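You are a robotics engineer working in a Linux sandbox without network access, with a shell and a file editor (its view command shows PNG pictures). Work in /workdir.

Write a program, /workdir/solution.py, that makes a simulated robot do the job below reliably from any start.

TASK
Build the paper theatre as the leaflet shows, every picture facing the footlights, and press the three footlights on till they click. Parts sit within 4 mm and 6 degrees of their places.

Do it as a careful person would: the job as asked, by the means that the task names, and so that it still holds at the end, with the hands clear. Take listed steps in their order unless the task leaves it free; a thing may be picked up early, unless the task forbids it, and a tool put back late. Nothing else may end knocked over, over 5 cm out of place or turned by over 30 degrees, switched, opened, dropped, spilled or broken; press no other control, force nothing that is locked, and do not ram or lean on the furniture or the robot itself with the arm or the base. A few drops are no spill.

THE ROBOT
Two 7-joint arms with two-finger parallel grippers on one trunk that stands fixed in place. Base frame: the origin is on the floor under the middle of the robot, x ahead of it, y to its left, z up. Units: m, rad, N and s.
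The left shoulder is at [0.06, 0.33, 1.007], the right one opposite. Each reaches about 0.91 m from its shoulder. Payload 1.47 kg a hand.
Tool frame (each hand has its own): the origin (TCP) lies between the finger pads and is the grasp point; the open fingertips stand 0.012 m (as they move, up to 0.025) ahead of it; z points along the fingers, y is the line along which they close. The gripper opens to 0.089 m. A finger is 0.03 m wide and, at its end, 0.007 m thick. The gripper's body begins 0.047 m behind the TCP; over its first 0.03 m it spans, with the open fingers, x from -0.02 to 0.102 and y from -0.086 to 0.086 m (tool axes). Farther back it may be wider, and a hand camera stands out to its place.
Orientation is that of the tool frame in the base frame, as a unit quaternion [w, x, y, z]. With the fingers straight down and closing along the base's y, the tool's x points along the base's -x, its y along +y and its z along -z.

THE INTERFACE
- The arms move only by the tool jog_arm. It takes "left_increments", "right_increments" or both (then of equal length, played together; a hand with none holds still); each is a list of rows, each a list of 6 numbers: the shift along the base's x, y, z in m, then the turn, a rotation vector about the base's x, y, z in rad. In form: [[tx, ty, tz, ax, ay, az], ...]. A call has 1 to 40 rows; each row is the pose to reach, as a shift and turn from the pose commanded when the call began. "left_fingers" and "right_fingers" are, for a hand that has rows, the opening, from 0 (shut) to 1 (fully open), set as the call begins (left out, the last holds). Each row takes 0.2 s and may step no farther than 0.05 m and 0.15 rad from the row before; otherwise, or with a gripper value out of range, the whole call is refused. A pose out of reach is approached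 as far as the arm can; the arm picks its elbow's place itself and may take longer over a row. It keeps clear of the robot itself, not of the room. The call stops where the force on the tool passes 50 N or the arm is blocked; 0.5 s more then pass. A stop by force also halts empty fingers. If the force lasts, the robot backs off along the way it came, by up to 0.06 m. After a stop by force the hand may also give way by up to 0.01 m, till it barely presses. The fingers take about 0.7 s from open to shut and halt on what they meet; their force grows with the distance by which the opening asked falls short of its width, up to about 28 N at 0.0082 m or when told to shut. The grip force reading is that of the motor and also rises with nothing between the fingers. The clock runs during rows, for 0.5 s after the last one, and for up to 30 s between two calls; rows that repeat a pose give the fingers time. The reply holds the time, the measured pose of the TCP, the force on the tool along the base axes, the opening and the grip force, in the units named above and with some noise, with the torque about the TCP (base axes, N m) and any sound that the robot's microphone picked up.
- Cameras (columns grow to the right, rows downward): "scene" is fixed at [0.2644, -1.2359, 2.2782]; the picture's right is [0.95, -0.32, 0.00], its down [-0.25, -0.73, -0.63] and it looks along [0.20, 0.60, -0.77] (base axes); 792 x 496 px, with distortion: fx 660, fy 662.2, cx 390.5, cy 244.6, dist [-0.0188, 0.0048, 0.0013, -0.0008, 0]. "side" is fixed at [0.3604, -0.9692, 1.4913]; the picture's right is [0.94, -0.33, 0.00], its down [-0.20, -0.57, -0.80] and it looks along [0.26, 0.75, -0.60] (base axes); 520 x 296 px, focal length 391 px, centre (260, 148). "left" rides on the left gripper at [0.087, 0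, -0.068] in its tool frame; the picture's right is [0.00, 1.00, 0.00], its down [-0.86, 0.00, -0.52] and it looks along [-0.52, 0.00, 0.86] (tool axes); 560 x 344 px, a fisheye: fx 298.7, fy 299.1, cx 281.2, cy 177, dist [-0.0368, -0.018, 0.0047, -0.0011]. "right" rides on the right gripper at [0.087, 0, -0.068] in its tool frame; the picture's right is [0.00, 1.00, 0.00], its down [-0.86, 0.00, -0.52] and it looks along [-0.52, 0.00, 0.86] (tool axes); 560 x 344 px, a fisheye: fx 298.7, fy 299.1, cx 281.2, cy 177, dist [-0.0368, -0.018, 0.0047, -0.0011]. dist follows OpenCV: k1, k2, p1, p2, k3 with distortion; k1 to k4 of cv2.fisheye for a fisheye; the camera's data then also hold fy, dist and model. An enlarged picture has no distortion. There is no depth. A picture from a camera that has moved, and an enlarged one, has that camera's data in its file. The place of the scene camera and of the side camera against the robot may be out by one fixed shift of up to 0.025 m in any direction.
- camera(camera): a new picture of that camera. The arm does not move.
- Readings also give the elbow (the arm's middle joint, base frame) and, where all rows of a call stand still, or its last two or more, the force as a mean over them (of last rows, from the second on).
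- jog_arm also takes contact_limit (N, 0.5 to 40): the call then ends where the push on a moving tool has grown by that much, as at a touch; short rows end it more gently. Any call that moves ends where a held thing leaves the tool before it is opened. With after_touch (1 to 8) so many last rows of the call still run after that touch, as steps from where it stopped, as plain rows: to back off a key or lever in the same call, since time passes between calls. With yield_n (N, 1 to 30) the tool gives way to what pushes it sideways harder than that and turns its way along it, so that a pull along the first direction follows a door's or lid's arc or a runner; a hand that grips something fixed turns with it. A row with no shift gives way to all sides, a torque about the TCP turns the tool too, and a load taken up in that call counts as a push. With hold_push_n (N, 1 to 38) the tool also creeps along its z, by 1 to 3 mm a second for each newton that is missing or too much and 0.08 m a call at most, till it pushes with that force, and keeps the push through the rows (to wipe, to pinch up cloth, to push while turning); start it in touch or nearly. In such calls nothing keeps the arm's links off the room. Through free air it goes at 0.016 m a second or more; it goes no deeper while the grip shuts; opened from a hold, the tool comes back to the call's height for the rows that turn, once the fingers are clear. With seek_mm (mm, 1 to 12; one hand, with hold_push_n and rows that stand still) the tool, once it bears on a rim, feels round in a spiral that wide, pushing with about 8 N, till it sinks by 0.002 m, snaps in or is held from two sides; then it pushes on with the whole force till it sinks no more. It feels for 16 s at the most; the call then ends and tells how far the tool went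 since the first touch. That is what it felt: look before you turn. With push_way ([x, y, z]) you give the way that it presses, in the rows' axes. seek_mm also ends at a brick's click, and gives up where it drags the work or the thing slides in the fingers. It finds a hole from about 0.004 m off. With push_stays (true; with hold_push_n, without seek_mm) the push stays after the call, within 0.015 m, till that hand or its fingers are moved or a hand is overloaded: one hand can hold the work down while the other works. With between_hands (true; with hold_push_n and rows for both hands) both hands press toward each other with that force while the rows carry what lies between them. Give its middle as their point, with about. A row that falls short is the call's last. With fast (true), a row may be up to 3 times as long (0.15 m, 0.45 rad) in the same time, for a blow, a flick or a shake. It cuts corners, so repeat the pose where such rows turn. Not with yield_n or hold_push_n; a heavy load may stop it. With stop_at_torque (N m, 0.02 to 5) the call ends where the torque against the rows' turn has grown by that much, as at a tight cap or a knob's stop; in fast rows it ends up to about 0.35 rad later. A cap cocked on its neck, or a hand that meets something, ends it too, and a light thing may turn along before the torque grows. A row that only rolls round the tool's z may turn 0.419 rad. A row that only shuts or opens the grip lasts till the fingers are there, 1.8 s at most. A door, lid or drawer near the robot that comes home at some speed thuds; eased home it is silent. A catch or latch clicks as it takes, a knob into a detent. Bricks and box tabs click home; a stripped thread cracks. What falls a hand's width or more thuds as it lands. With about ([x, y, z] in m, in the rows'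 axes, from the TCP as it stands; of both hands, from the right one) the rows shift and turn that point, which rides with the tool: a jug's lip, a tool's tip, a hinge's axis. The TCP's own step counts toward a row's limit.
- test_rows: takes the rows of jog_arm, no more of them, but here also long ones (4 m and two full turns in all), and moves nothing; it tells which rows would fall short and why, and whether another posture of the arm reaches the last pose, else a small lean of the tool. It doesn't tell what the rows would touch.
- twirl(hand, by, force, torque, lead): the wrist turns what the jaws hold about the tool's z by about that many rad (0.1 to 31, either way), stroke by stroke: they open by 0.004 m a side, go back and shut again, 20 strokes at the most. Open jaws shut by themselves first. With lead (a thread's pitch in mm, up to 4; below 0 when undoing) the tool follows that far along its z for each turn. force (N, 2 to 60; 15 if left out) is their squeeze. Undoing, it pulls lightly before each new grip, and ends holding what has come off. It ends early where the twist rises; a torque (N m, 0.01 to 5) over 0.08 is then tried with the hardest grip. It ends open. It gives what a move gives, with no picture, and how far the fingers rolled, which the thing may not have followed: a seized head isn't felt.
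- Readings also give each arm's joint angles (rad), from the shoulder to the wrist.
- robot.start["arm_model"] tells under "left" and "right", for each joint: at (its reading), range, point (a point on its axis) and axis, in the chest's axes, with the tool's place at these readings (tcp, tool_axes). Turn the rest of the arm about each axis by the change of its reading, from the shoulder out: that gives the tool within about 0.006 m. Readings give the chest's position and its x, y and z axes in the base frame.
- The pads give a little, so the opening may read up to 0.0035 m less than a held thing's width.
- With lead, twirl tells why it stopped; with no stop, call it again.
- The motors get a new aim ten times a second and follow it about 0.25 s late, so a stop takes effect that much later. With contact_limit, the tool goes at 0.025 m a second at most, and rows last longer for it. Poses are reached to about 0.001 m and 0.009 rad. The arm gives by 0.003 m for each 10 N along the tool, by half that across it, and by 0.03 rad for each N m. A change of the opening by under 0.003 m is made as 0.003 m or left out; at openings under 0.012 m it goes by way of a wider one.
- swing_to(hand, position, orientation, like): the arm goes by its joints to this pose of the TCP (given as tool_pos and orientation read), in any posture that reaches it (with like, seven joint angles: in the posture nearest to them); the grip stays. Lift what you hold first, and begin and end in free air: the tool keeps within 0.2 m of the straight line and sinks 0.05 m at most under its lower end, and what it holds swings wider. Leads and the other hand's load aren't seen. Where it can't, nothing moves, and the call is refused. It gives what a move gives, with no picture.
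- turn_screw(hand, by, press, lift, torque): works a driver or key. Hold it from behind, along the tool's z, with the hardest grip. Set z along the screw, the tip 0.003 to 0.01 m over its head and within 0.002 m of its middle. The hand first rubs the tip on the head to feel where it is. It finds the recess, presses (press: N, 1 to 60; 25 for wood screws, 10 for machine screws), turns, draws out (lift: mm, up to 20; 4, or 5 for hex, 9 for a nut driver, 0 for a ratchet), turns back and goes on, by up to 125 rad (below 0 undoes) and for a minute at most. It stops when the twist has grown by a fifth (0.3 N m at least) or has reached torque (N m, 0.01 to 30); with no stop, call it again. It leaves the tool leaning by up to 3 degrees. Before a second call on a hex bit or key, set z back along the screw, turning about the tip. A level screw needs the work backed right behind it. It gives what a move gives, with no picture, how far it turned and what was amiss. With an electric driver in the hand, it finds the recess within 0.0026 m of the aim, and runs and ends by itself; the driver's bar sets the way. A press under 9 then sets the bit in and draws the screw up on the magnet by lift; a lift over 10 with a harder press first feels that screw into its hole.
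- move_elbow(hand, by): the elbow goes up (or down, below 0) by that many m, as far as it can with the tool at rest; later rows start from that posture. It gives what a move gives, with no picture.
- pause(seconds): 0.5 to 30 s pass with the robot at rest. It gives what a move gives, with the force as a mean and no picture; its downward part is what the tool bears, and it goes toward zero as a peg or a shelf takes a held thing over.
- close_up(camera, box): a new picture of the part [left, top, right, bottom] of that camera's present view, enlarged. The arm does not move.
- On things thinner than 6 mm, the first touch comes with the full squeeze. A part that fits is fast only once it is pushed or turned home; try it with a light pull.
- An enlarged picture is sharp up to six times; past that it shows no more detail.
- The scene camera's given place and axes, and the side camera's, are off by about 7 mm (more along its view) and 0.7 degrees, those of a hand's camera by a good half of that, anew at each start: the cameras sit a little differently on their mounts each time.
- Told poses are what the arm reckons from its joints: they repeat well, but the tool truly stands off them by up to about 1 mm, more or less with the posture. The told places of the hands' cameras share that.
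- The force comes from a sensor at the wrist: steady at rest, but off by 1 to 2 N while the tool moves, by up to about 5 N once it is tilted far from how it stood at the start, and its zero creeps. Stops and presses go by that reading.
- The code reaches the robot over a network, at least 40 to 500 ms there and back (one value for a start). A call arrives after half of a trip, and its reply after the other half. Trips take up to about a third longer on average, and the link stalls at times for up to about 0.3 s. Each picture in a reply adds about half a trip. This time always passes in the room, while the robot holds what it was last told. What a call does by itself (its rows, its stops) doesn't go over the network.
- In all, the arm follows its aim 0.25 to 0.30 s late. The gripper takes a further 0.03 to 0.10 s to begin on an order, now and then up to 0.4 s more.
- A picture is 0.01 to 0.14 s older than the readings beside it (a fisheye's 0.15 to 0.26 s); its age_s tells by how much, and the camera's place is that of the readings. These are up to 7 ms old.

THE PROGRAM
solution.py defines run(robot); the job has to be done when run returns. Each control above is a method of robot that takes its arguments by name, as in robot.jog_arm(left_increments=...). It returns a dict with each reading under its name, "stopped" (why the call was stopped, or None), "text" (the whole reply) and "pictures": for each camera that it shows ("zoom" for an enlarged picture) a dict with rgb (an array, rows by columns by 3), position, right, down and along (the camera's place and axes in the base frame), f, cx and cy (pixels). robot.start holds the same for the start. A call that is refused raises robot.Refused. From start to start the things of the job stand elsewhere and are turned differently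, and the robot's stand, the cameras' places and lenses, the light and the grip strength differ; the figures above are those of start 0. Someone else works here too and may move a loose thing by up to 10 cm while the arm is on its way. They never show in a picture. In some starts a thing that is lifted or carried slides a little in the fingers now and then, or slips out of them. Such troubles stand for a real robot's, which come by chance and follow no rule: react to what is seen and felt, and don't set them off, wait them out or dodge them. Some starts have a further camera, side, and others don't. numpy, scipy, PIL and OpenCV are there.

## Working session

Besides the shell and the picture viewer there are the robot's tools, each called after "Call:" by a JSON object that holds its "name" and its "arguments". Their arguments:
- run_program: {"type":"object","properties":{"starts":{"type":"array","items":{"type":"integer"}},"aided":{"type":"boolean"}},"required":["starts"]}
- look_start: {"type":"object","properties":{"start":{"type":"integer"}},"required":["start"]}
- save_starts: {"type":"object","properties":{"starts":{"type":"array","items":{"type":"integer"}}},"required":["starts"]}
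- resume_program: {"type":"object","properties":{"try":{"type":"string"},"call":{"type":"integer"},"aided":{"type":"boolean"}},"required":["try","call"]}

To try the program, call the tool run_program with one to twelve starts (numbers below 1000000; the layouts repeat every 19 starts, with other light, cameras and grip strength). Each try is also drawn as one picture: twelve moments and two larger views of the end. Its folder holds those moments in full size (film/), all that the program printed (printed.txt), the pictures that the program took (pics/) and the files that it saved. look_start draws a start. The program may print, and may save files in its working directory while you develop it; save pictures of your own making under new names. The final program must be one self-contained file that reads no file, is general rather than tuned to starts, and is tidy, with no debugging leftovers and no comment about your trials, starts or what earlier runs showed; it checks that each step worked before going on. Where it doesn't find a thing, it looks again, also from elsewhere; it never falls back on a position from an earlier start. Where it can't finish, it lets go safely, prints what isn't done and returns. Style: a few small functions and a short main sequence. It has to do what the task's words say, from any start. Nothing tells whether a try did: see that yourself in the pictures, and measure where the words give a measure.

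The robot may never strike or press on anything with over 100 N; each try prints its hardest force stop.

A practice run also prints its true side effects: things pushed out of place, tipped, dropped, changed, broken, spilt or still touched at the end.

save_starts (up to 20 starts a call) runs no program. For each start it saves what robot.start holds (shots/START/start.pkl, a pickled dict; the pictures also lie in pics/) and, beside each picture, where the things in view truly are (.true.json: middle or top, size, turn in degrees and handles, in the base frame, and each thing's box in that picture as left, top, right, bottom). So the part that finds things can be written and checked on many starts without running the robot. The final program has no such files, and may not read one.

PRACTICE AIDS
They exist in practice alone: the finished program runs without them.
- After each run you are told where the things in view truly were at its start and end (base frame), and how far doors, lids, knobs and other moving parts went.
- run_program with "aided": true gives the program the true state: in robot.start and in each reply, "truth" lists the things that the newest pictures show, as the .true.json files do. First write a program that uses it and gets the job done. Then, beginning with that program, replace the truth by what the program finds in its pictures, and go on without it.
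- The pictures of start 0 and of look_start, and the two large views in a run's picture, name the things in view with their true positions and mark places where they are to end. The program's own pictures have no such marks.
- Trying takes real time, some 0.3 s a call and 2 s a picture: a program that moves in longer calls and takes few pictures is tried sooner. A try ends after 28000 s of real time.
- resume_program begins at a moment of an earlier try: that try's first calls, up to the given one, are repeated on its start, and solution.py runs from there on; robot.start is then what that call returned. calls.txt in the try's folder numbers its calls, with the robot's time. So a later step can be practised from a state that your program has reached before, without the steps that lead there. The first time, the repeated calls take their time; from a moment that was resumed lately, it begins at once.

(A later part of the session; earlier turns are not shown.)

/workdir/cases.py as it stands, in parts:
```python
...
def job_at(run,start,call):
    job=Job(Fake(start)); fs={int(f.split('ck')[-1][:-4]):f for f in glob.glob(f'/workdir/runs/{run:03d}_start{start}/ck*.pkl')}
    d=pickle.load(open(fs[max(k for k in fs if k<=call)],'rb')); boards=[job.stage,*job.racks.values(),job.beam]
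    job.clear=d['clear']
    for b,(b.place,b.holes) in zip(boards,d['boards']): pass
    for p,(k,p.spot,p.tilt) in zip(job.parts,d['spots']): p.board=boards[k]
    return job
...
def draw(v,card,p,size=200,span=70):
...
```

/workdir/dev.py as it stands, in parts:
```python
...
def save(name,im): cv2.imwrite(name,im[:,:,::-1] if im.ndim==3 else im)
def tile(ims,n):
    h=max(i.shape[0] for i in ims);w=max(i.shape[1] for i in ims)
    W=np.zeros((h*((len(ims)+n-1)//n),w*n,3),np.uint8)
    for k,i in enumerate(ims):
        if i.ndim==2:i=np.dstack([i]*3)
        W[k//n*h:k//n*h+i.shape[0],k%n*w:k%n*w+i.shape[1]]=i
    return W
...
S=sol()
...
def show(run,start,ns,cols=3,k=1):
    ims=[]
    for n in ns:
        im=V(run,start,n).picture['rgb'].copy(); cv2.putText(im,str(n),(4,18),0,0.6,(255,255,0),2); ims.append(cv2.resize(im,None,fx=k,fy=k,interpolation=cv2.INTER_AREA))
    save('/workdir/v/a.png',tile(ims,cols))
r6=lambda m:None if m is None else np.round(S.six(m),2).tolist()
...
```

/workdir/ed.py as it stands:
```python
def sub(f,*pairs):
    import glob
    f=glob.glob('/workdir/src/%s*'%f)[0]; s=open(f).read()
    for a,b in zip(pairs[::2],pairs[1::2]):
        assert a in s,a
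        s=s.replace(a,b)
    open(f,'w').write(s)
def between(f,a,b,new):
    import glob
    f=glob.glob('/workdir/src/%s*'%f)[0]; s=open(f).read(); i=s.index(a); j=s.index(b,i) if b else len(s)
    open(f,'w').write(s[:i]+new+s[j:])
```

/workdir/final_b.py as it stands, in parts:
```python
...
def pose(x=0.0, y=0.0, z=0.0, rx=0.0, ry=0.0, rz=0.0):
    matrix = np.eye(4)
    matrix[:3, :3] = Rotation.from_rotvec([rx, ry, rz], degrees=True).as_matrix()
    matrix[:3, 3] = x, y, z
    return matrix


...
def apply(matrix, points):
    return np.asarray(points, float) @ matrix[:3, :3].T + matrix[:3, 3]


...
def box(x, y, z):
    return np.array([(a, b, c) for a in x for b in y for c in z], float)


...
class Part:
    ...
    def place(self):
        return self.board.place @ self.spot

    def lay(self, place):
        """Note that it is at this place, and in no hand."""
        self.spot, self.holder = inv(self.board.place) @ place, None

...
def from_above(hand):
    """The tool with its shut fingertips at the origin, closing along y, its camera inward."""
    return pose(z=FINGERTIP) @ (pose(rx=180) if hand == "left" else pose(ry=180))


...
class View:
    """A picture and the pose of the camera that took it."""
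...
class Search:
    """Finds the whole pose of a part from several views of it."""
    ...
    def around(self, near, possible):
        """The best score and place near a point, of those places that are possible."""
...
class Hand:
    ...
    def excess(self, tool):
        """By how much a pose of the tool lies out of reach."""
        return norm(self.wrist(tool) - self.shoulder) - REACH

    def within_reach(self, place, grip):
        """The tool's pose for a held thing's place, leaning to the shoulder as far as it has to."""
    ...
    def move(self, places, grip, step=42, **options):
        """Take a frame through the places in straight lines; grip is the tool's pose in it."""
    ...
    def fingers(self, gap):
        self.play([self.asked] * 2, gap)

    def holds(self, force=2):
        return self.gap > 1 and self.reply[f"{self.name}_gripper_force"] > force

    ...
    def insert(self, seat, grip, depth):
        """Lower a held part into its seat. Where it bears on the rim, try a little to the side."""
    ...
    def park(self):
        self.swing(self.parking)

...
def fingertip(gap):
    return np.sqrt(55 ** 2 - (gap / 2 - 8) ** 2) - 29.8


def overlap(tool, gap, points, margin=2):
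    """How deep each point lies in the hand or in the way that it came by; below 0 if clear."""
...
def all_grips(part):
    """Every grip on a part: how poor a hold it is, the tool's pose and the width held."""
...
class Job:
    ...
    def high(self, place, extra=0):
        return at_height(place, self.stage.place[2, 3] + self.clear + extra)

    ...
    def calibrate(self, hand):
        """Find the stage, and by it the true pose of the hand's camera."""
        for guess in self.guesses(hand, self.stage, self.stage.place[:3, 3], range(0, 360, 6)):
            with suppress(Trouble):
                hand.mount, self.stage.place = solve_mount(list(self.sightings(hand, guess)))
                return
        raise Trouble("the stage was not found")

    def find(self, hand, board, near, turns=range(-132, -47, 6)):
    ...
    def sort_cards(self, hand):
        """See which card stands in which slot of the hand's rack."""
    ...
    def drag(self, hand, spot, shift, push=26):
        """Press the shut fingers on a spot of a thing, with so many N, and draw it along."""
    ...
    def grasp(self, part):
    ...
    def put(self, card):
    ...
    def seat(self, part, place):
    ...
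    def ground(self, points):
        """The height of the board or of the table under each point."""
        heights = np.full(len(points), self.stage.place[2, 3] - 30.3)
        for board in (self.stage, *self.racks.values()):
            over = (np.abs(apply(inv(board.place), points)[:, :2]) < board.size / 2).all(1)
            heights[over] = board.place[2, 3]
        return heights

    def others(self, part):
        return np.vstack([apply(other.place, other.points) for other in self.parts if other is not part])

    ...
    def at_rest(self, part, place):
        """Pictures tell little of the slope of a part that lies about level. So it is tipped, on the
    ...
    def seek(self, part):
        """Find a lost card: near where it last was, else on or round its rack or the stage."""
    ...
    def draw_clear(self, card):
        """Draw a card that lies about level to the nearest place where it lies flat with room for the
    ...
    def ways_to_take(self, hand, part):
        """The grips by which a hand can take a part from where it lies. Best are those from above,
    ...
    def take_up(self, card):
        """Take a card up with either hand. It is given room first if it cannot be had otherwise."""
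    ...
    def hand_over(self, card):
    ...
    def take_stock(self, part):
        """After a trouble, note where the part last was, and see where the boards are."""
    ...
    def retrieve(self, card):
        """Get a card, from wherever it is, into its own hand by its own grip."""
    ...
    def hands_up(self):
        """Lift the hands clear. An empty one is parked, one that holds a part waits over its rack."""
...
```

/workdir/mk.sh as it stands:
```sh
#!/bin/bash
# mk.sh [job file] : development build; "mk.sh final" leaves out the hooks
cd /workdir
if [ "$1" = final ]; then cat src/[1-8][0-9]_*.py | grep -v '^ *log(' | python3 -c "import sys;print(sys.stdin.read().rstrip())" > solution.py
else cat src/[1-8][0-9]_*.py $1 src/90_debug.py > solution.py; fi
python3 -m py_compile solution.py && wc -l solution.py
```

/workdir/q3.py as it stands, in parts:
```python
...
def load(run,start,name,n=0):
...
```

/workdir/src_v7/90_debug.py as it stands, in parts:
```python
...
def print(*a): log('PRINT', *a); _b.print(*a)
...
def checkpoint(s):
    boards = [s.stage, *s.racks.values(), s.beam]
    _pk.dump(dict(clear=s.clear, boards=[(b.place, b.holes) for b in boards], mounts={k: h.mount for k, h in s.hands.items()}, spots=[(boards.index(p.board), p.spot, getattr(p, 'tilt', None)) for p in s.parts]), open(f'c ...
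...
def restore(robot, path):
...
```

```bash
cd /workdir && cat e.py; cat > e.py <<'E'

FROM = 1
def run(robot):
    job = Job(robot)
    for hand in job.hands.values():
        hand.park()
    for name, hand in job.hands.items():
        job.calibrate(hand)
        job.find(hand, job.racks[name], job.stage.place[:3, 3] + (0, 280 * hand.side, -10.5))
        job.sort_cards(hand)
        hand.park()
    checkpoint(job)
E
./mk.sh e.py; cat > sh.py <<'E'
import sys,glob,cv2
from dev import tile,save
d=glob.glob('/workdir/runs/%03d_start%s'%(int(sys.argv[1]),sys.argv[2]))[0]; cols=int(sys.argv[3]); size=int(sys.argv[4]); ims=[]
for n in sys.argv[5:]:
    f=glob.glob(f'{d}/pics/{n}_*.png')[0]; im=cv2.imread(f)[:,:,::-1]; k=size/max(im.shape[:2]); im=cv2.resize(im,None,fx=k,fy=k,interpolation=cv2.INTER_AREA).copy(); cv2.putText(im,n,(4,18),0,0.6,(255,255,0),2); ims.append(im)
save('/workdir/v/a.png',tile(ims,cols))
E
ls runs/070_start305/pics | grep png | tail -75 | tr '\n' ' '
```

```text
FROM=3
def run(robot):
    job=restore(robot,'062_start231/ck457'); job.seat(job.parts[0],job.parts[0].place); build(job); job.let_go()
    print(*[l.split(' q ')[0].rstrip()+chr(10) for l in open('log.txt') if l.startswith(('PUSHED','LIGHT','PORTAL','NOTE')) or 'press' in l and ' F ' in l])
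1814 solution.py
234_zoom.png 244_zoom.png 245_zoom.png 251_zoom.png 255_zoom.png 266_right.png 269_zoom.png 271_zoom.png 275_zoom.png 278_zoom.png 281_zoom.png 292_zoom.png 293_zoom.png 299_zoom.png 303_zoom.png 313_zoom.png 314_zoom.png 320_zoom.png 323_zoom.png 335_left.png 337_zoom.png 339_zoom.png 344_zoom.png 347_zoom.png 350_zoom.png 353_zoom.png 356_zoom.png 359_zoom.png 362_zoom.png 394_left.png 396_zoom.png 398_zoom.png 402_zoom.png 405_zoom.png 408_zoom.png 411_zoom.png 415_zoom.png 418_zoom.png 421_zoom.png 430_zoom.png 433_zoom.png 436_zoom.png 439_zoom.png 442_zoom.png 445_zoom.png 477_left.png 479_zoom.png 481_zoom.png 485_zoom.png 488_zoom.png 491_zoom.png 494_zoom.png 497_zoom.png 500_zoom.png 503_zoom.png 534_left.png 536_zoom.png 539_zoom.png 543_zoom.png 546_zoom.png 549_zoom.png 552_zoom.png 555_zoom.png 558_zoom.png 561_zoom.png 592_left.png 594_zoom.png 596_zoom.png 601_zoom.png 604_zoom.png 607_zoom.png 610_zoom.png 613_zoom.png 616_zoom.png 619_zoom.png 
```

Call:
{"name": "resume_program", "arguments": {"try": "070_start305", "call": 1, "aided": true}}

```text
start 305: the program ran to its end; ended at 96 s after 44 calls; force stops 0; side effects: none; picture: runs/071_start305/film.png
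truly, at the start (base frame, m): theatre stage middle [0.665, -0.128, 0.758], turned 88.0 degrees; night sky backdrop middle [0.768, 0.135, 0.814], turned -90.0 degrees; pine cut-out middle [0.71, 0.21, 0.81], turned -90.0 degrees; pine cut-out middle [0.788, -0.469, 0.81], turned -83.0 degrees; cottage cut-out middle [0.645, -0.336, 0.782], turned -83.0 degrees; left oak cut-out middle [0.781, -0.401, 0.809], turned -83.0 degrees; right oak cut-out middle [0.708, 0.063, 0.809], turned -90.0 degrees; deer cut-out middle [0.645, 0.136, 0.785], turned -90.0 degrees; fern cut-out middle [0.645, 0.21, 0.77], turned -90.0 degrees; fern cut-out middle [0.663, -0.475, 0.77], turned -83.0 degrees; fox cut-out middle [0.645, 0.06, 0.774], turned -90.0 degrees; toadstool cut-out middle [0.654, -0.405, 0.769], turned -83.0 degrees; hare cut-out middle [0.59, 0.21, 0.773], turned -90.0 degrees; left curtain pillar middle [0.708, 0.133, 0.819], turned -90.0 degrees; right curtain pillar middle [0.771, -0.317, 0.819], turned -83.0 degrees; star crest middle [0.59, 0.105, 0.768], turned -90.0 degrees
truly, at the end (base frame, m): theatre stage middle [0.665, -0.128, 0.758], turned 88.0 degrees; night sky backdrop middle [0.768, 0.135, 0.814], turned -90.0 degrees; pine cut-out middle [0.71, 0.21, 0.81], turned -90.0 degrees; pine cut-out middle [0.788, -0.469, 0.81], turned -83.0 degrees; cottage cut-out middle [0.645, -0.336, 0.782], turned -83.0 degrees; left oak cut-out middle [0.781, -0.401, 0.809], turned -83.0 degrees; right oak cut-out middle [0.708, 0.063, 0.809], turned -90.0 degrees; deer cut-out middle [0.645, 0.136, 0.785], turned -90.0 degrees; fern cut-out middle [0.645, 0.21, 0.77], turned -90.0 degrees; fern cut-out middle [0.663, -0.475, 0.77], turned -83.0 degrees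; fox cut-out middle [0.645, 0.06, 0.774], turned -90.0 degrees; toadstool cut-out middle [0.654, -0.405, 0.769], turned -83.0 degrees; hare cut-out middle [0.59, 0.21, 0.773], turned -90.0 degrees; left curtain pillar middle [0.708, 0.133, 0.819], turned -90.0 degrees; right curtain pillar middle [0.771, -0.317, 0.819], turned -83.0 degrees; star crest middle [0.59, 0.105, 0.768], turned -90.0 degrees
```

```bash
cd /workdir && python3 sh.py 70 305 4 380 347 353 359 362 418 442 500 558 604 610 616 619; ls runs/071_start305/ck*
```

```text
runs/071_start305/ck44.pkl
```

View /workdir/v/a.png

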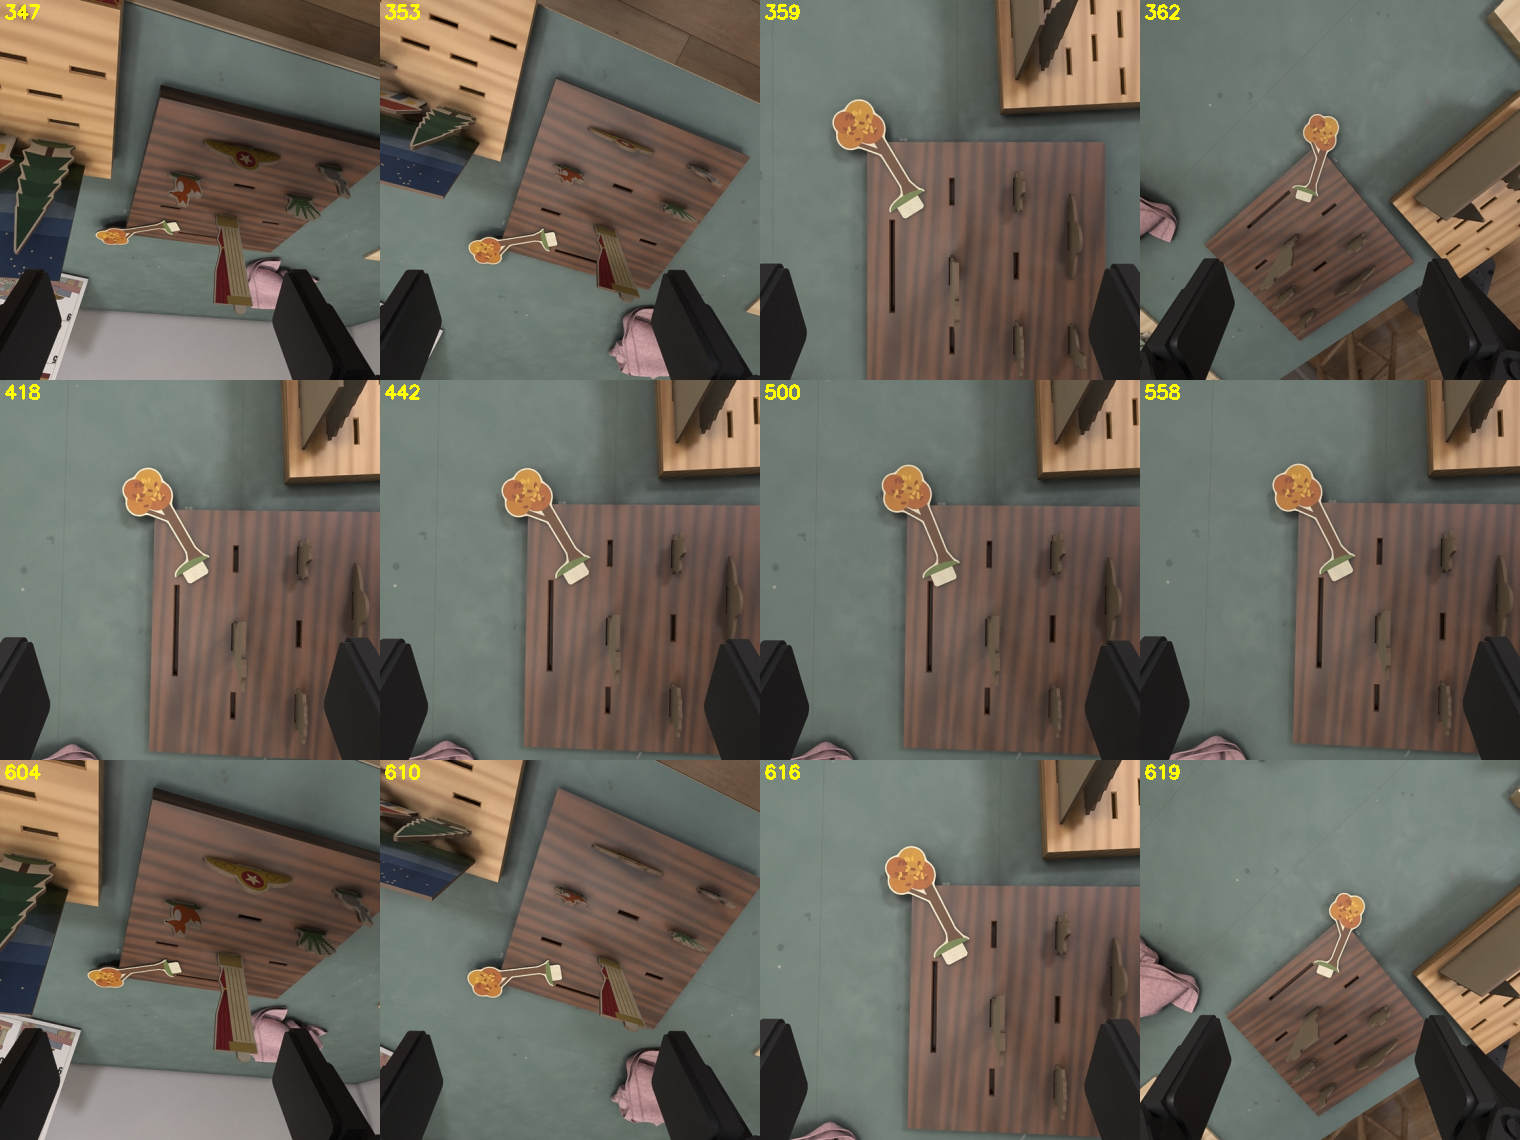

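```bash
cd /workdir && cat > e.py <<'E'

FROM = 1
def run(robot):
    job = restore(robot, '071_start305/ck44')
    job.stage.place = pose(583, -140, job.stage.place[2, 3], rz=-87)
    for p in job.parts[:5]:
        job.seat(p, job.stage.place @ pose(*p.slot))
    job.racks['right'].place = pose(-13, -1) @ job.racks['right'].place
    oak = job.parts[5]
    oak.lay(pose(740, 40, 900))
    for k in range(2):
        try:
            job.take_stock(oak); job.retrieve(oak); job.put(oak); break
        except Trouble as e:
            print(e)
    print(*[l.split(' q ')[0].rstrip()+chr(10) for l in open('log.txt') if l.startswith(('NOTE','PRINT')) or ('take/' in l or 'drag' in l) and ' F ' in l])
E
./mk.sh e.py
```

```text
1818 solution.py
```

Call:
{"name": "resume_program", "arguments": {"try": "070_start305", "call": 344, "aided": true}}

```text
start 305: the program ran to its end; ended at 1153 s after 161 calls; force stops 0; side effects: none; picture: runs/072_start305/film.png
truly, at the start (base frame, m): theatre stage middle [0.665, -0.128, 0.758], turned 88.0 degrees; night sky backdrop middle [0.768, 0.135, 0.814], turned -90.0 degrees; pine cut-out middle [0.71, 0.21, 0.81], turned -90.0 degrees; pine cut-out middle [0.788, -0.469, 0.81], turned -83.0 degrees; cottage cut-out middle [0.645, -0.336, 0.782], turned -83.0 degrees; left oak cut-out middle [0.781, -0.401, 0.809], turned -83.0 degrees; right oak cut-out middle [0.708, 0.063, 0.809], turned -90.0 degrees; deer cut-out middle [0.645, 0.136, 0.785], turned -90.0 degrees; fern cut-out middle [0.645, 0.21, 0.77], turned -90.0 degrees; fern cut-out middle [0.663, -0.475, 0.77], turned -83.0 degrees; fox cut-out middle [0.645, 0.06, 0.774], turned -90.0 degrees; toadstool cut-out middle [0.654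, -0.405, 0.769], turned -83.0 degrees; hare cut-out middle [0.59, 0.21, 0.773], turned -90.0 degrees; left curtain pillar middle [0.708, 0.133, 0.819], turned -90.0 degrees; right curtain pillar middle [0.771, -0.317, 0.819], turned -83.0 degrees; star crest middle [0.59, 0.105, 0.768], turned -90.0 degrees
truly, at the end (base frame, m): theatre stage middle [0.583, -0.141, 0.758], turned -87.0 degrees; night sky backdrop middle [0.651, -0.137, 0.825], turned -87.0 degrees; pine cut-out middle [0.622, -0.078, 0.821], turned -87.0 degrees; pine cut-out middle [0.715, -0.474, 0.783], turned -83.0 degrees; cottage cut-out middle [0.624, -0.134, 0.793], turned -87.0 degrees; left oak cut-out middle [0.769, -0.403, 0.809], turned -83.0 degrees; right oak cut-out middle [0.602, -0.209, 0.82], turned -87.0 degrees; deer cut-out middle [0.6, -0.165, 0.796], turned -87.0 degrees; fern cut-out middle [0.645, 0.21, 0.77], turned -90.0 degrees; fern cut-out middle [0.647, -0.475, 0.77], turned -83.0 degrees; fox cut-out middle [0.645, 0.06, 0.774], turned -90.0 degrees; toadstool cut-out middle [0.639, -0.406, 0.769], turned -83.0 degrees; hare cut-out middle [0.59, 0.21, 0.773], turned -90.0 degrees; left curtain pillar middle [0.71, 0.133, 0.819], turned -90.0 degrees; right curtain pillar middle [0.76, -0.319, 0.819], turned -83.0 degrees; star crest middle [0.59, 0.105, 0.768], turned -90.0 degrees
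-5. -18.  74. -62.  80.  80.] 49 down -1.0
   #157 t1054.7 l take/take_up/retrieve n3 at [692.0, 14.8, 955.4] e [0.9, 0.4, 0.4, 0.0, -0.1, 0.1] F [-0.4, 0.7, -0.3] gap 60.7 0.0
   #158 t1061.7 l take/take_up/retrieve n5 at [691.0, 14.5, 801.0] e [-0.1, 0.1, -0.1, 0.1, -0.3, 0.1] F [-0.1, 0.5, -0.3] gap 60.7 0.0
   #159 t1068.2 l take/take_up/retrieve n33 at [691.4, 14.3, 779.8] e [0.3, -0.1, 6.7, 0.1, -0.3, 0.1] F [0.1, 0.6, 0.2] gap 61.2 0.3
   #160 t1069.2 l fingers/shut/take/take_up/retrieve n2 at [691.4, 14.2, 779.9] e [0.0, -0.1, 0.1, -0.0, -0.0, 0.0] F [-0.2, 0.3, -0.2] gap 61.2 0.7
   #161 t1070.5 l fingers/shut/take/take_up/retrieve n2 at [691.8, 14.5, 781.0] e [0.4, 0.2, 1.2, 0.1, 0.1, 0.0] F [0.5, 0.8, 2.0] gap 54.4 0.4
   #162 t1071.5 l fingers/shut/take/take_up/retrieve n2 at [691.1, 14.6, 780.4] e [-0.4, 0.3, 0.2, -0.4, 0.1, -0.0] F [-0.2, -0.5, 1.2] gap 58.3 0.0
   #163 t1072.7 l fingers/shut/take/take_up/retrieve n2 at [691.6, 15.6, 781.2] e [0.2, 1.2, 1.0, 0.2, 0.2, 0.1] F [-1.4, 1.5, 3.4] gap 52.8 1.2
   #164 t1074.4 l fingers/shut/take/take_up/retrieve n2 at [691.4, 15.8, 781.1] e [-0.1, 1.0, 0.6, 0.4, 0.1, 0.1] F [-0.2, 0.5, -1.0] gap 56.4 0.1
   #165 t1075.4 l fingers/shut/take/take_up/retrieve n2 at [691.4, 15.7, 781.3] e [-0.0, 0.6, 0.6, 0.2, 0.1, 0.1] F [-0.1, 0.4, -0.4] gap 51.6 0.1
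   #166 t1076.5 l fingers/shut/take/take_up/retrieve n2 at [691.4, 15.7, 781.2] e [-0.0, 0.4, 0.3, 0.2, 0.2, 0.0] F [-0.1, 0.5, -0.9] gap 55.6 0.1
   #167 t1077.7 l fingers/shut/take/take_up/retrieve n2 at [691.4, 15.7, 781.6] e [-0.0, 0.3, 0.6, 0.1, 0.0, 0.0] F [0.2, 0.6, -0.3] gap 49.9 1.2
   #168 t1078.8 l fingers/shut/take/take_up/retrieve n2 at [691.4, 15.7, 781.4] e [-0.0, 0.2, 0.2, 0.1, 0.1, 0.0] F [-0.4, 0.7, -0.7] gap 54.0 0.1
   #169 t1080.0 l fingers/shut/take/take_up/retrieve n2 at [691.4, 15.6, 781.6] e [-0.0, 0.0, 0.4, 0.1, 0.1, 0.0] F [-0.2, 0.4, -0.4] gap 49.9 5.3
   #170 t1082.5 l take/take_up/retrieve n9 at [691.1, 14.7, 802.1] e [-0.3, -0.9, -1.5, -0.5, 0.1, 0.0] F [-0.3, 0.2, -0.8] gap 49.9 5.9
   #171 t1087.3 l take/take_up/retrieve n17 at [691.2, 13.5, 1080.4] e [0.1, -1.2, -2.6, -0.2, 0.2, -0.1] F [-0.4, 0.5, -0.8] gap 49.9 4.7
 NOTE pivot 27 0.63 [0.88, -1.05, -0.22, 0.85, 0.26, 0.54]
 NOTE over right [ 28.   0.  21.   0. -45.   0.] z [ 0.5 -0.6 -0.6] [ 0.4  0.8 -0.5]
 NOTE met [0.36, -0.15, -0.5] 38.99999999999999
 NOTE over left [-16.   0. 116. 168.  -0.  65.] z [0.1 1.  0. ] [-0.1 -1.  -0.1]
 NOTE met [-0.23, -0.18, -0.11] 39
```

```bash
cd /workdir && cp final_b.py solution.py && cat > q10.py <<'E'
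from cases import *
job=job_at(71,305,44); job.stage.place = pose(583, -140, job.stage.place[2, 3], rz=-87)
for p in job.parts[:5]: job.seat(p, job.stage.place @ pose(*p.slot))
hand=job.hands['left']; hand.mount=pickle.load(open('runs/071_start305/ck44.pkl','rb'))['mounts']['left']
def PV(n):
    p=load(f'runs/070_start305/pics/{n}_zoom.png'); t=pose(*p['position']*1000); t[:3,:3]=Rotation.from_matrix(np.c_[p['right'],p['down'],p['along']]).as_matrix()
    return View(p,t@hand.mount)
oak=job.parts[5]; views=[PV(n) for n in range(347,363,3)]; others=job.others(oak)
cam=views[4].camera; near=cam[:3,3]+cam[:3,2]*370; near[2]=770
s,p=Search(oak,views,others).around(near,partial(job.possible,oak,KDTree(others)))
print(s,r6(p)); p=job.at_rest(oak,p); print(r6(p),apply(p,oak.middle),job.racks['left'].place[:3,3]); oak.lay(p)
pickle.dump(p,open('oak305.pkl','wb'))
for k in range(5):
    g,w=next(job.ways_to_take(hand,oak)); t=p@g
    print(np.round(apply(g,(0,0,fingertip(w))),1),round(w,1),'y',g[:3,1].round(2),'z',t[:3,2].round(2),'at',t[:3,3].round(),'excess',round(hand.excess(t)))
    oak.tried+=(g,)
save('v/a.png',tile([draw(v,oak,p,400,50) for v in views],3))
E
timeout 200 python3 q10.py
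```

```text
0.8207322201165108 [753.66, 70.07, 760.96, -34.41, 109.15, -110.65]
[753.66, 70.08, 760.95, -31.55, 108.98, -108.98] [784.29206227  20.241891   760.95364494] [675.60344455 135.15447752 759.45197718]
[ 1.9 -4.9 78.2] 36.9 y [0.71 0.   0.71] z [ 0.37 -0.08 -0.92] at [785.   5. 788.] excess -8
[ 1.9 -4.9 78.2] 36.9 y [0.71 0.   0.71] z [ 0.37 -0.08 -0.92] at [785.   5. 788.] excess -8
[ 1.9 -4.9 78.2] 36.9 y [0.71 0.   0.71] z [ 0.37 -0.08 -0.92] at [785.   5. 788.] excess -8
[ 1.9 -4.9 78.2] 36.9 y [0.71 0.   0.71] z [ 0.37 -0.08 -0.92] at [785.   5. 788.] excess -8
[ 1.9 -4.9 78.2] 36.9 y [0.71 0.   0.71] z [ 0.37 -0.08 -0.92] at [785.   5. 788.] excess -8
```

View /workdir/v/a.png

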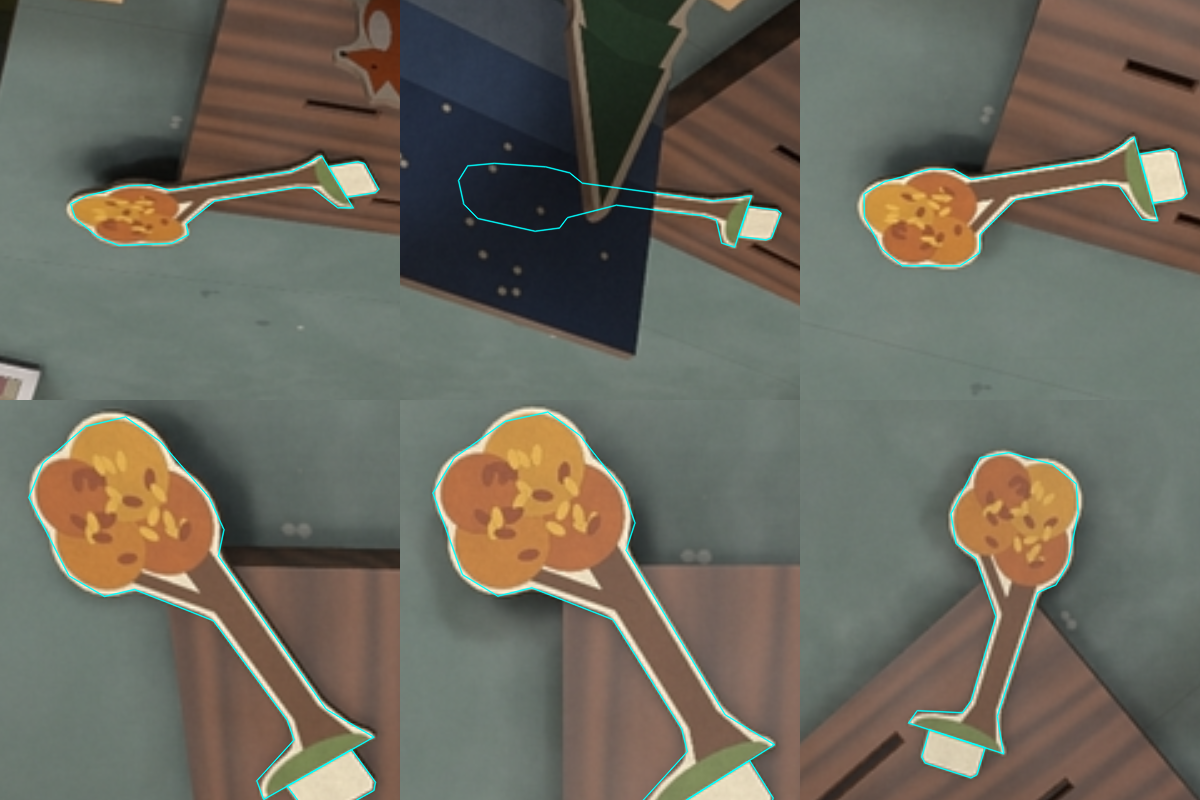

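```bash
cd /workdir && ls runs/070_start300; cat runs/070_start300/printed.txt | cut -c1-200; cat > m70.py <<'E'
import numpy as np
# true end middles (mm) as reported: stage(x,y,yaw), backdrop, pineL, pineR, cottage, oakL, oakR, deer, fernL, fernR, fox, toadstool, hare, pillarL, pillarR, crest
D={300:"597 -94 -91 668 -95 640 -35 638 -155 639 -90 614 -25 612 -164 613 -119 588 -34 586 -154 588 -79 562 -55 560 -124 562 -6 560 -179 561 -94",
301:"538 -54 -87 606 -50 577 8 583 -112 579 -47 550 16 557 -123 555 -79 524 5 531 -114 527 -41 499 -18 503 -86 497 30 506 -142 502 -56",
302:"492 -105 -91 561 -105 535 -45 534 -166 534 -100 509 -36 508 -174 508 -130 483 -44 482 -165 483 -91 457 -66 456 -135 458 -17 456 -191 457 -105",
303:"583 -141 -93 651 -144 628 -83 622 -203 625 -138 602 -72 595 -212 598 -167 576 -81 570 -200 574 -127 549 -101 546 -170 551 -53 543 -226 546 -139",
304:"598 -154 -90 666 -154 640 -95 641 -214 640 -149 614 -85 615 -223 614 -180 588 -94 589 -215 588 -140 562 -117 562 -184 562 -68 563 -241 563 -154",
306:"549 -198 -87 617 -195 591 -135 594 -255 590 -191 562 -127 569 -267 566 -222 536 -139 542 -258 538 -185 511 -162 515 -230 509 -113 518 -286 513 -200",
307:"589 -151 -88 657 -149 628 -90 633 -209 630 -145 602 -81 607 -220 605 -176 576 -92 581 -211 578 -138 551 -114 554 -183 549 -66 556 -239 553 -153",
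308:"582 -202 -88 650 -200 622 -141 626 -261 624 -196 596 -132 601 -271 599 -227 570 -143 574 -263 572 -189 545 -166 547 -234 543 -117 549 -290 546 -203",
309:"585 -93 -87 653 -89 624 -30 630 -151 627 -86 598 -22 604 -161 602 -117 572 -33 578 -153 575 -79 547 -56 551 -125 545 -8 553 -180 549 -94",
310:"594 0 -92 662 -2 639 59 634 -62 637 3 613 69 608 -70 609 -26 587 61 582 -59 585 15 560 40 557 -29 562 89 555 -85 558 2",
311:"590 -29 -93 658 -33 635 29 629 -91 632 -27 610 39 603 -100 605 -55 583 31 577 -89 581 -15 556 10 553 -58 559 59 550 -114 554 -27"}
E=np.array([(0,68),(-60,42),(60,42),(-5,42),(-69.3,16),(69.3,16),(25.3,16),(-60,-10),(60,-10),(-14,-10),(-38,-36),(30,-36),(-86.5,-36),(86.5,-36),(0,-36)])
for s,t in D.items():
    v=np.array(t.split(),float); a=np.radians(v[2]); R=np.array([[np.cos(a),-np.sin(a)],[np.sin(a),np.cos(a)]])
    e=np.linalg.norm((v[3:].reshape(-1,2)-v[:2])@R-E,axis=1); print(s,'worst %.1f mm (part %d)'%(e.max(),e.argmax()))
E
python3 m70.py; python3 - <<'E'
import glob,cv2,sys
sys.path.insert(0,'/workdir')
from dev import tile,save
ims=[]
for s in range(300,312):
    if s==305: continue
    fs=sorted(glob.glob(f'/workdir/runs/070_start{s}/pics/*_zoom.png'),key=lambda f:int(f.split('/')[-1].split('_')[0]))
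    im=cv2.imread(sorted(glob.glob(f'/workdir/runs/070_start{s}/film/11_*'))[0])[:,:,::-1]; print(im.shape,end=' ')
    im=cv2.imread(fs[-1])[:,:,::-1]; k=380/max(im.shape[:2]); im=cv2.resize(im,None,fx=k,fy=k,interpolation=cv2.INTER_AREA).copy(); cv2.putText(im,str(s),(4,18),0,0.6,(255,255,0),2); ims.append(im)
save('/workdir/v/b.png',tile(ims,6))
E
cat > q11.py <<'E'
from cases import *
job=job_at(71,305,44); job.stage.place = pose(583, -140, job.stage.place[2, 3], rz=-87)
for p in job.parts[:5]: job.seat(p, job.stage.place @ pose(*p.slot))
oak=job.parts[5]; p=pickle.load(open('oak305.pkl','rb'))
for shift in ((0,0),(-24,0),(-48,0),(-60,-12)):
  print(shift); oak.lay(pose(*shift)@p)
  for hand in job.hands.values():
    for g,w in islice(job.ways_to_take(hand,oak),5):
        t=oak.place@g; f=[f for f,gg,ww in all_grips(oak) if np.abs(gg-g).max()<1e-3]
        print('  ',hand.name,np.round(f),np.round(apply(g,(0,0,fingertip(w))),1),round(w,1),'y',g[:3,1].round(2),'z',t[:3,2].round(2),'excess',round(hand.excess(t)))
E
timeout 200 python3 q11.py
```

```text
calls.txt
film
film.png
pics
printed.txt
solution.py
The theatre is built and its footlights are on.
300 worst 3.0 mm (part 0)
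301 worst 1.1 mm (part 10)
302 worst 1.6 mm (part 0)
303 worst 1.1 mm (part 11)
304 worst 1.4 mm (part 8)
306 worst 3.3 mm (part 1)
307 worst 1.1 mm (part 7)
308 worst 0.8 mm (part 9)
309 worst 1.4 mm (part 13)
310 worst 1.6 mm (part 12)
311 worst 1.2 mm (part 5)
(400, 640, 3) (400, 640, 3) (400, 640, 3) (400, 640, 3) (400, 640, 3) (400, 640, 3) (400, 640, 3) (400, 640, 3) (400, 640, 3) (400, 640, 3) (400, 640, 3) (0, 0)
   right [136.] [-2.4 -4.8 87.1] 51.9 y [-0.5   0.    0.87] z [ 0.26  0.49 -0.83] excess -8
   right [136.] [-2.4 -4.8 87.1] 51.9 y [ 0.5   0.   -0.87] z [ 0.26  0.49 -0.83] excess -8
   left [128.] [ 1.9 -4.9 78.2] 36.9 y [0.71 0.   0.71] z [ 0.37 -0.08 -0.92] excess -8
   left [128.] [ 1.9 -4.9 78.2] 36.9 y [-0.71  0.   -0.71] z [ 0.37 -0.08 -0.92] excess -8
(-24, 0)
   right [85.] [-3.5  0.2 86.3] 54.8 y [-0.71  0.    0.71] z [ 0.12  0.54 -0.83] excess -2
   right [85.] [-3.5  0.2 86.3] 54.8 y [ 0.71  0.   -0.71] z [ 0.12  0.54 -0.83] excess -2
   right [96.] [-6.8  0.7 77.3] 62.8 y [-0.71  0.    0.71] z [ 0.12  0.54 -0.83] excess -1
   right [96.] [-6.8  0.7 77.3] 62.8 y [ 0.71  0.   -0.71] z [ 0.12  0.54 -0.83] excess -1
   right [103.] [-0.1 -1.6 86. ] 55.5 y [0.5  0.   0.87] z [ 0.38  0.02 -0.92] excess -18
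   left [103.] [-0.1 -1.6 86. ] 55.5 y [0.5  0.   0.87] z [ 0.38  0.02 -0.92] excess -12
   left [103.] [-0.1 -1.6 86. ] 55.5 y [-0.5   0.   -0.87] z [ 0.38  0.02 -0.92] excess -12
   left [128.] [ 1.9 -4.9 78.2] 36.9 y [0.71 0.   0.71] z [ 0.37 -0.08 -0.92] excess -30
   left [226.] [  2.4 -10.4   1.1] 23.2 y [0.5  0.   0.87] z [ 0.71  0.03 -0.71] excess -146
(-48, 0)
   right [91.] [-1.1  4.1 79.3] 68.2 y [-0.71  0.    0.71] z [ 0.08  0.37 -0.92] excess -8
   right [98.] [-4.2 -1.4 85.7] 54.8 y [-0.71  0.    0.71] z [ 0.08  0.37 -0.92] excess -4
   right [91.] [-1.1  4.1 79.3] 68.2 y [ 0.71  0.   -0.71] z [ 0.08  0.37 -0.92] excess -8
   right [98.] [-4.2 -1.4 85.7] 54.8 y [ 0.71  0.   -0.71] z [ 0.08  0.37 -0.92] excess -4
   right [108.] [-7.3 -4.3 82.5] 54.8 y [-0.71  0.    0.71] z [ 0.12  0.54 -0.83] excess -23
   left [94.] [ 3.7 -2.  65.2] 20.5 y [1. 0. 0.] z [ 0.1  -0.16 -0.98] excess -11
   left [99.] [-2.4  1.5 73.1] 48.7 y [1. 0. 0.] z [ 0.1  -0.16 -0.98] excess -1
   left [104.] [ 4.8 -2.  76.9] 35.2 y [0.87 0.   0.5 ] z [ 0.17 -0.09 -0.98] excess -10
   left [107.] [ 5.   1.5 83.4] 51.0 y [0.71 0.   0.71] z [ 0.19 -0.04 -0.98] excess -3
   left [111.] [ 4.5  1.5 77.5] 49.2 y [0.87 0.   0.5 ] z [ 0.17 -0.09 -0.98] excess -9
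(-60, -12)
   right [89.] [-5.4  0.2 81.3] 53.8 y [ 0.87  0.   -0.5 ] z [-0.02  0.56 -0.83] excess -6
   right [89.] [-5.4  0.2 81.3] 53.8 y [-0.87  0.    0.5 ] z [-0.02  0.56 -0.83] excess -6
   right [92.] [-9.9  0.2 64.5] 55.7 y [ 0.87  0.   -0.5 ] z [-0.02  0.56 -0.83] excess -6
   right [92.] [-9.9  0.2 64.5] 55.7 y [-0.87  0.    0.5 ] z [-0.02  0.56 -0.83] excess -6
   right [104.] [ 4.8 -2.  76.9] 35.2 y [0.87 0.   0.5 ] z [ 0.17 -0.09 -0.98] excess -3
   left [94.] [ 3.7 -2.  65.2] 20.5 y [1. 0. 0.] z [ 0.1  -0.16 -0.98] excess -17
   left [99.] [-2.4  1.5 73.1] 48.7 y [1. 0. 0.] z [ 0.1  -0.16 -0.98] excess -7
   left [104.] [ 4.8 -2.  76.9] 35.2 y [0.87 0.   0.5 ] z [ 0.17 -0.09 -0.98] excess -16
   left [111.] [ 4.5  1.5 77.5] 49.2 y [0.87 0.   0.5 ] z [ 0.17 -0.09 -0.98] excess -15
   left [113.] [ 1.   1.6 73.7] 47.7 y [0.97 0.   0.26] z [ 0.14 -0.13 -0.98] excess -14
```

View /workdir/v/b.png

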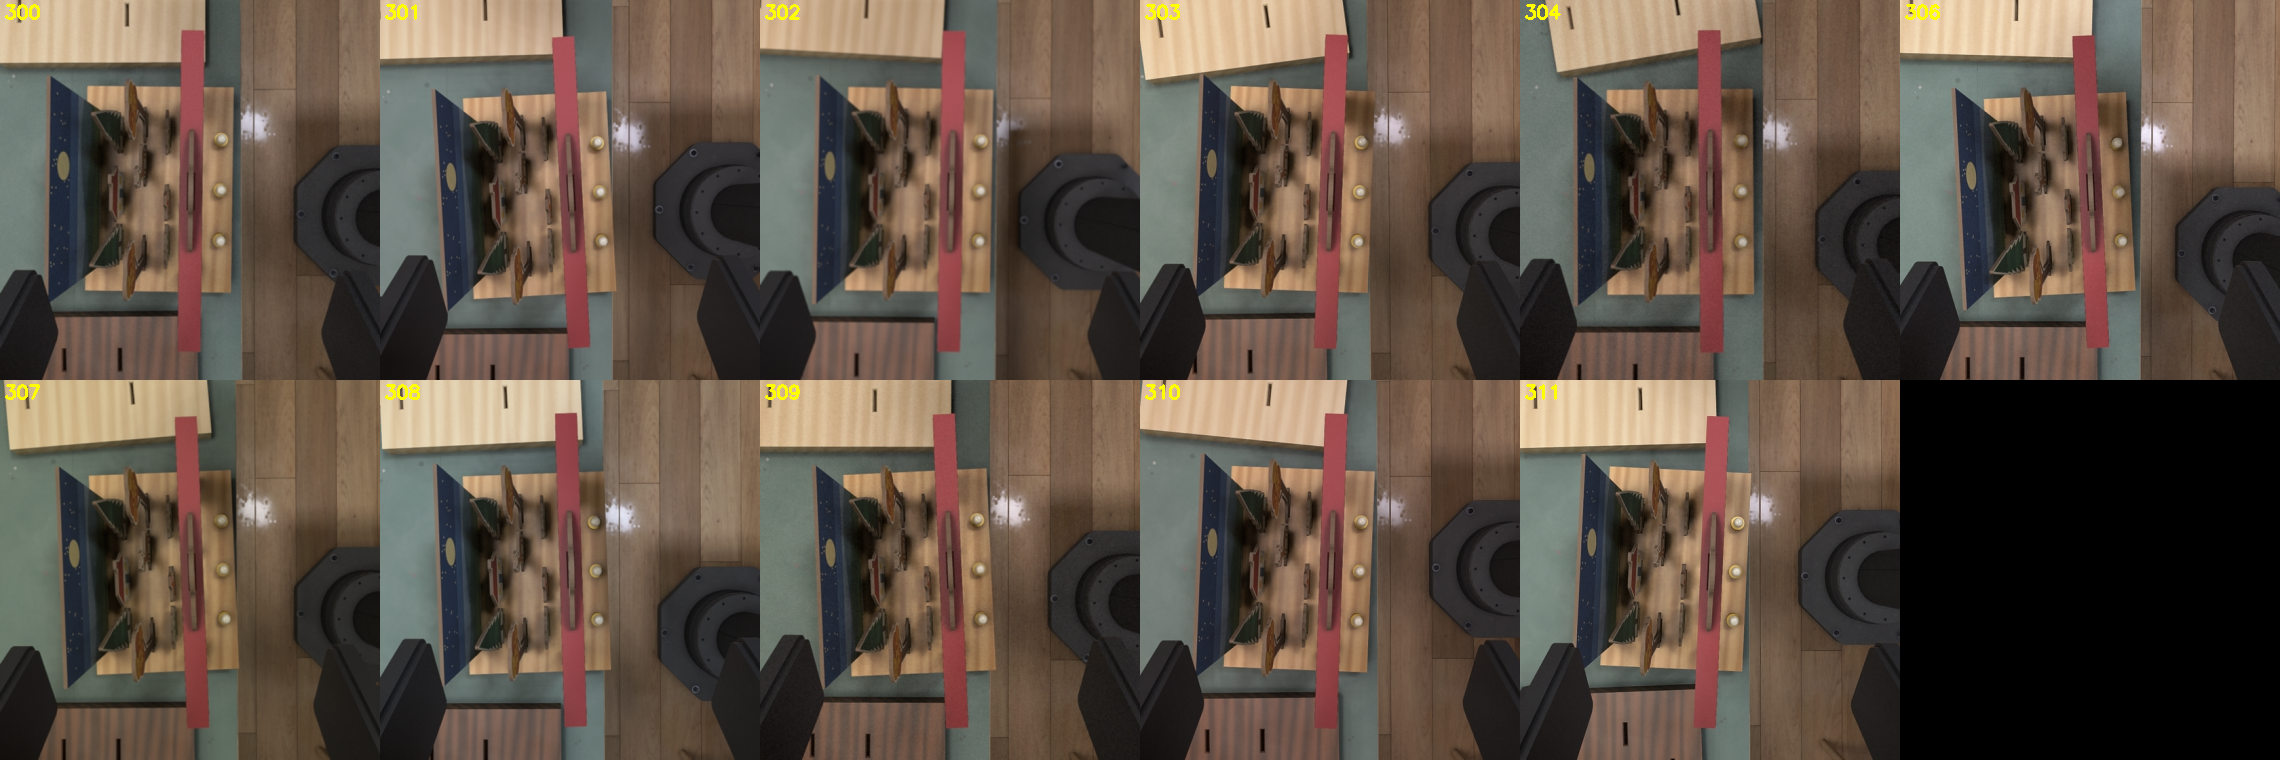

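```bash
cd /workdir && cp -r src src_v8 && cat > e1.py <<'E'
from ed import *
between('70','    def draw_clear(self','    def ways_to_take','''    def draw_clear(self, card):
        """Draw a card that lies about level to the nearest place where it lies flat with room for the
        fingers all round, if possible in easy reach, and find it again. False if it is left as it lies."""
        hand, points, others = self.hands[card.hand], apply(card.place, card.points), self.others(card)
        middle, grip, nearest = apply(card.place, card.middle), from_above(hand.name), KDTree(others[:, :2])
        foot = pose(*points[points[:, 2] < points[:, 2].min() + 6].mean(0), rz=-90)
        room = np.array([apply(pose(rz=turn), (25, 0, 0)) for turn in range(0, 360, 45)])

        def will_do(shift):
            way = np.vstack([points + shift * share for share in (0.3, 0.6)])
            tools = [hand.within_reach(place, grip) for place in (foot, pose(*shift) @ foot)]
            return (self.ground(np.vstack(points + shift + room[:, None])).max() < foot[2, 3]
                    and self.ground(middle + shift + room / 2).min() > foot[2, 3] - 9
                    and (self.ground(way) < way[:, 2] + 4).all()
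                    and nearest.query((points + shift)[:, :2])[0].min() > 15
                    and all(overlap(tool, 0, others).max() < 0 for tool in tools))

        def effort(shift):
            return norm(shift) + 3 * max(0, hand.excess(pose(*middle + shift) @ grip) - 25)

        shifts = sorted(box(range(-60, 61, 6), range(-60, 61, 6), [0]), key=effort)
        shift = next(filter(will_do, shifts), np.zeros(3))
        if abs(card.place[2, 1]) < 0.85 or not shift.any():
            return False
        log('NOTE drag', shift)
        self.drag(hand, foot, shift, push=7)
        card.lay(pose(*shift) @ card.place)
        self.seek(card)
        return True

''')
E
python3 e1.py && cat > q12.py <<'E'
from cases import *
job=job_at(71,305,44); job.stage.place = pose(583, -140, job.stage.place[2, 3], rz=-87)
for p in job.parts[:5]: job.seat(p, job.stage.place @ pose(*p.slot))
oak=job.parts[5]; p=pickle.load(open('oak305.pkl','rb')); oak.lay(p)
S.log=print; job.drag=lambda hand,foot,shift,push:print(foot[:3,3],apply(inv(job.racks['left'].place),foot[:3,3]),hand.within_reach(foot,from_above('left'))[:3,2]); job.seek=lambda c:0
for k in range(2):
    print(job.draw_clear(oak)); hand=job.hands['left']
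    for g,w in islice(job.ways_to_take(hand,oak),3):
        t=oak.place@g; print('  ',np.round(apply(g,(0,0,fingertip(w))),1),round(w,1),'y',g[:3,1].round(2),'z',t[:3,2].round(2),'excess',round(hand.excess(t)))
E
timeout 100 python3 q12.py; cat edrop.py
```

```text
NOTE drag [-48.   6.   0.]
[779.68353326  27.58883738 760.95364613] [107.7753783  103.86288864   1.50166895] [ 0.22688177 -0.09534901 -0.96924364]
True
   [ 3.7 -2.  65.2] 20.5 y [1. 0. 0.] z [ 0.1  -0.16 -0.98] excess -14
   [-2.4  1.5 73.1] 48.7 y [1. 0. 0.] z [ 0.1  -0.16 -0.98] excess -3
   [ 4.8 -2.  76.9] 35.2 y [0.87 0.   0.5 ] z [ 0.17 -0.09 -0.98] excess -13
False
   [ 3.7 -2.  65.2] 20.5 y [1. 0. 0.] z [ 0.1  -0.16 -0.98] excess -14
   [-2.4  1.5 73.1] 48.7 y [1. 0. 0.] z [ 0.1  -0.16 -0.98] excess -3
   [ 4.8 -2.  76.9] 35.2 y [0.87 0.   0.5 ] z [ 0.17 -0.09 -0.98] excess -13
import random
TRIES=4
_put0=Job.put
def build(job):
    rng=random.Random(int(job.stage.place[0,3]*1000)); k=rng.randrange(5); todo=set()
    def put(job,card):
        if card not in todo: return _put0(job,card)
        todo.remove(card); hand=job.hands[card.hand]
        a=hand.tool@inv(card.grip); b=at_height(job.stage.place@pose(*card.slot),a[2,3])
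        p=blend(a,b,rng.uniform(0.05,0.8))@pose(rx=rng.uniform(-4,4),ry=rng.uniform(-10,10))
        if rng.random()<0.6: p=pose(z=-rng.uniform(0,30))@a@pose(rng.uniform(-4,4),rng.choice([-1,1])*rng.uniform(4,8),rx=rng.uniform(-2,2),ry=rng.uniform(-6,6))
        hand.move([p],card.grip); hand.fingers(card.width+12)
        log('NOTE drop',_calls[0],np.round(apply(inv(job.stage.place),p[:3,3]))); checkpoint(job)
        raise Trouble('dropped')
    Job.put=put
    for i,card in enumerate(job.parts[:16]):
        if card.board is job.stage: continue
        if i%5==k: todo.add(card)
        elif card.name!='beam' and rng.random()<0.12:
            s=min(18,0.7*(card.height-card.tip)); card.spot=card.spot@pose(z=s); log('NOTE slide next',s)
        try: job.install(card)
        except Trouble as t:
            log('NOTE GAVE UP',t); job.hands_up()
            for h in job.hands.values():
                if h.holds(): h.park(); h.fingers(80); card.spot=pose(z=-700)
            if 'pillar' in card.name or card.name=='beam': break
    job.hands_up()
    raise Trouble('end of the drop experiment')
```

```bash
cd /workdir && cat > e.py <<'E'

FROM = 1
def run(robot):
    job = restore(robot, '071_start305/ck44'); hand = job.hands['left']; back, oak = job.parts[0], job.parts[5]
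    for card in (back, oak):
        hand.move([job.high(card.place, -card.tip)], card.grip, gap=60)
        job.grasp(card)
        hand.move([card.place @ pose(z=card.depth + 4)], hand.grip, step=6)
        hand.move([job.high(card.place, card.depth)], card.grip)
        if card is back:
            p = pose(600, 400, 757, rz=-90)
        else:
            p = pose(742, 88, 775, rz=-148) @ pose(rx=-6)
        hand.move([job.high(p, 14), p], card.grip, step=20)
        hand.fingers(80)
        card.lay(p)
        hand.move([job.high(p, 14)], card.grip, step=8)
    back.spot = pose(z=-700)
    job.hands_up(); job.seek(oak); oak.tried = (pose(),)
    for k in range(2):
        try:
            job.take_up(oak); print('holds', oak.holder.holds()); job.hand_over(oak); print('over', oak.holder.holds()); break
        except Trouble as e:
            print(e); job.take_stock(oak); job.seek(oak)
    print(*[l[:110].rstrip()+chr(10) for l in open('log.txt') if l.startswith(('NOTE'))])
E
./mk.sh e.py
```

```text
1830 solution.py
```

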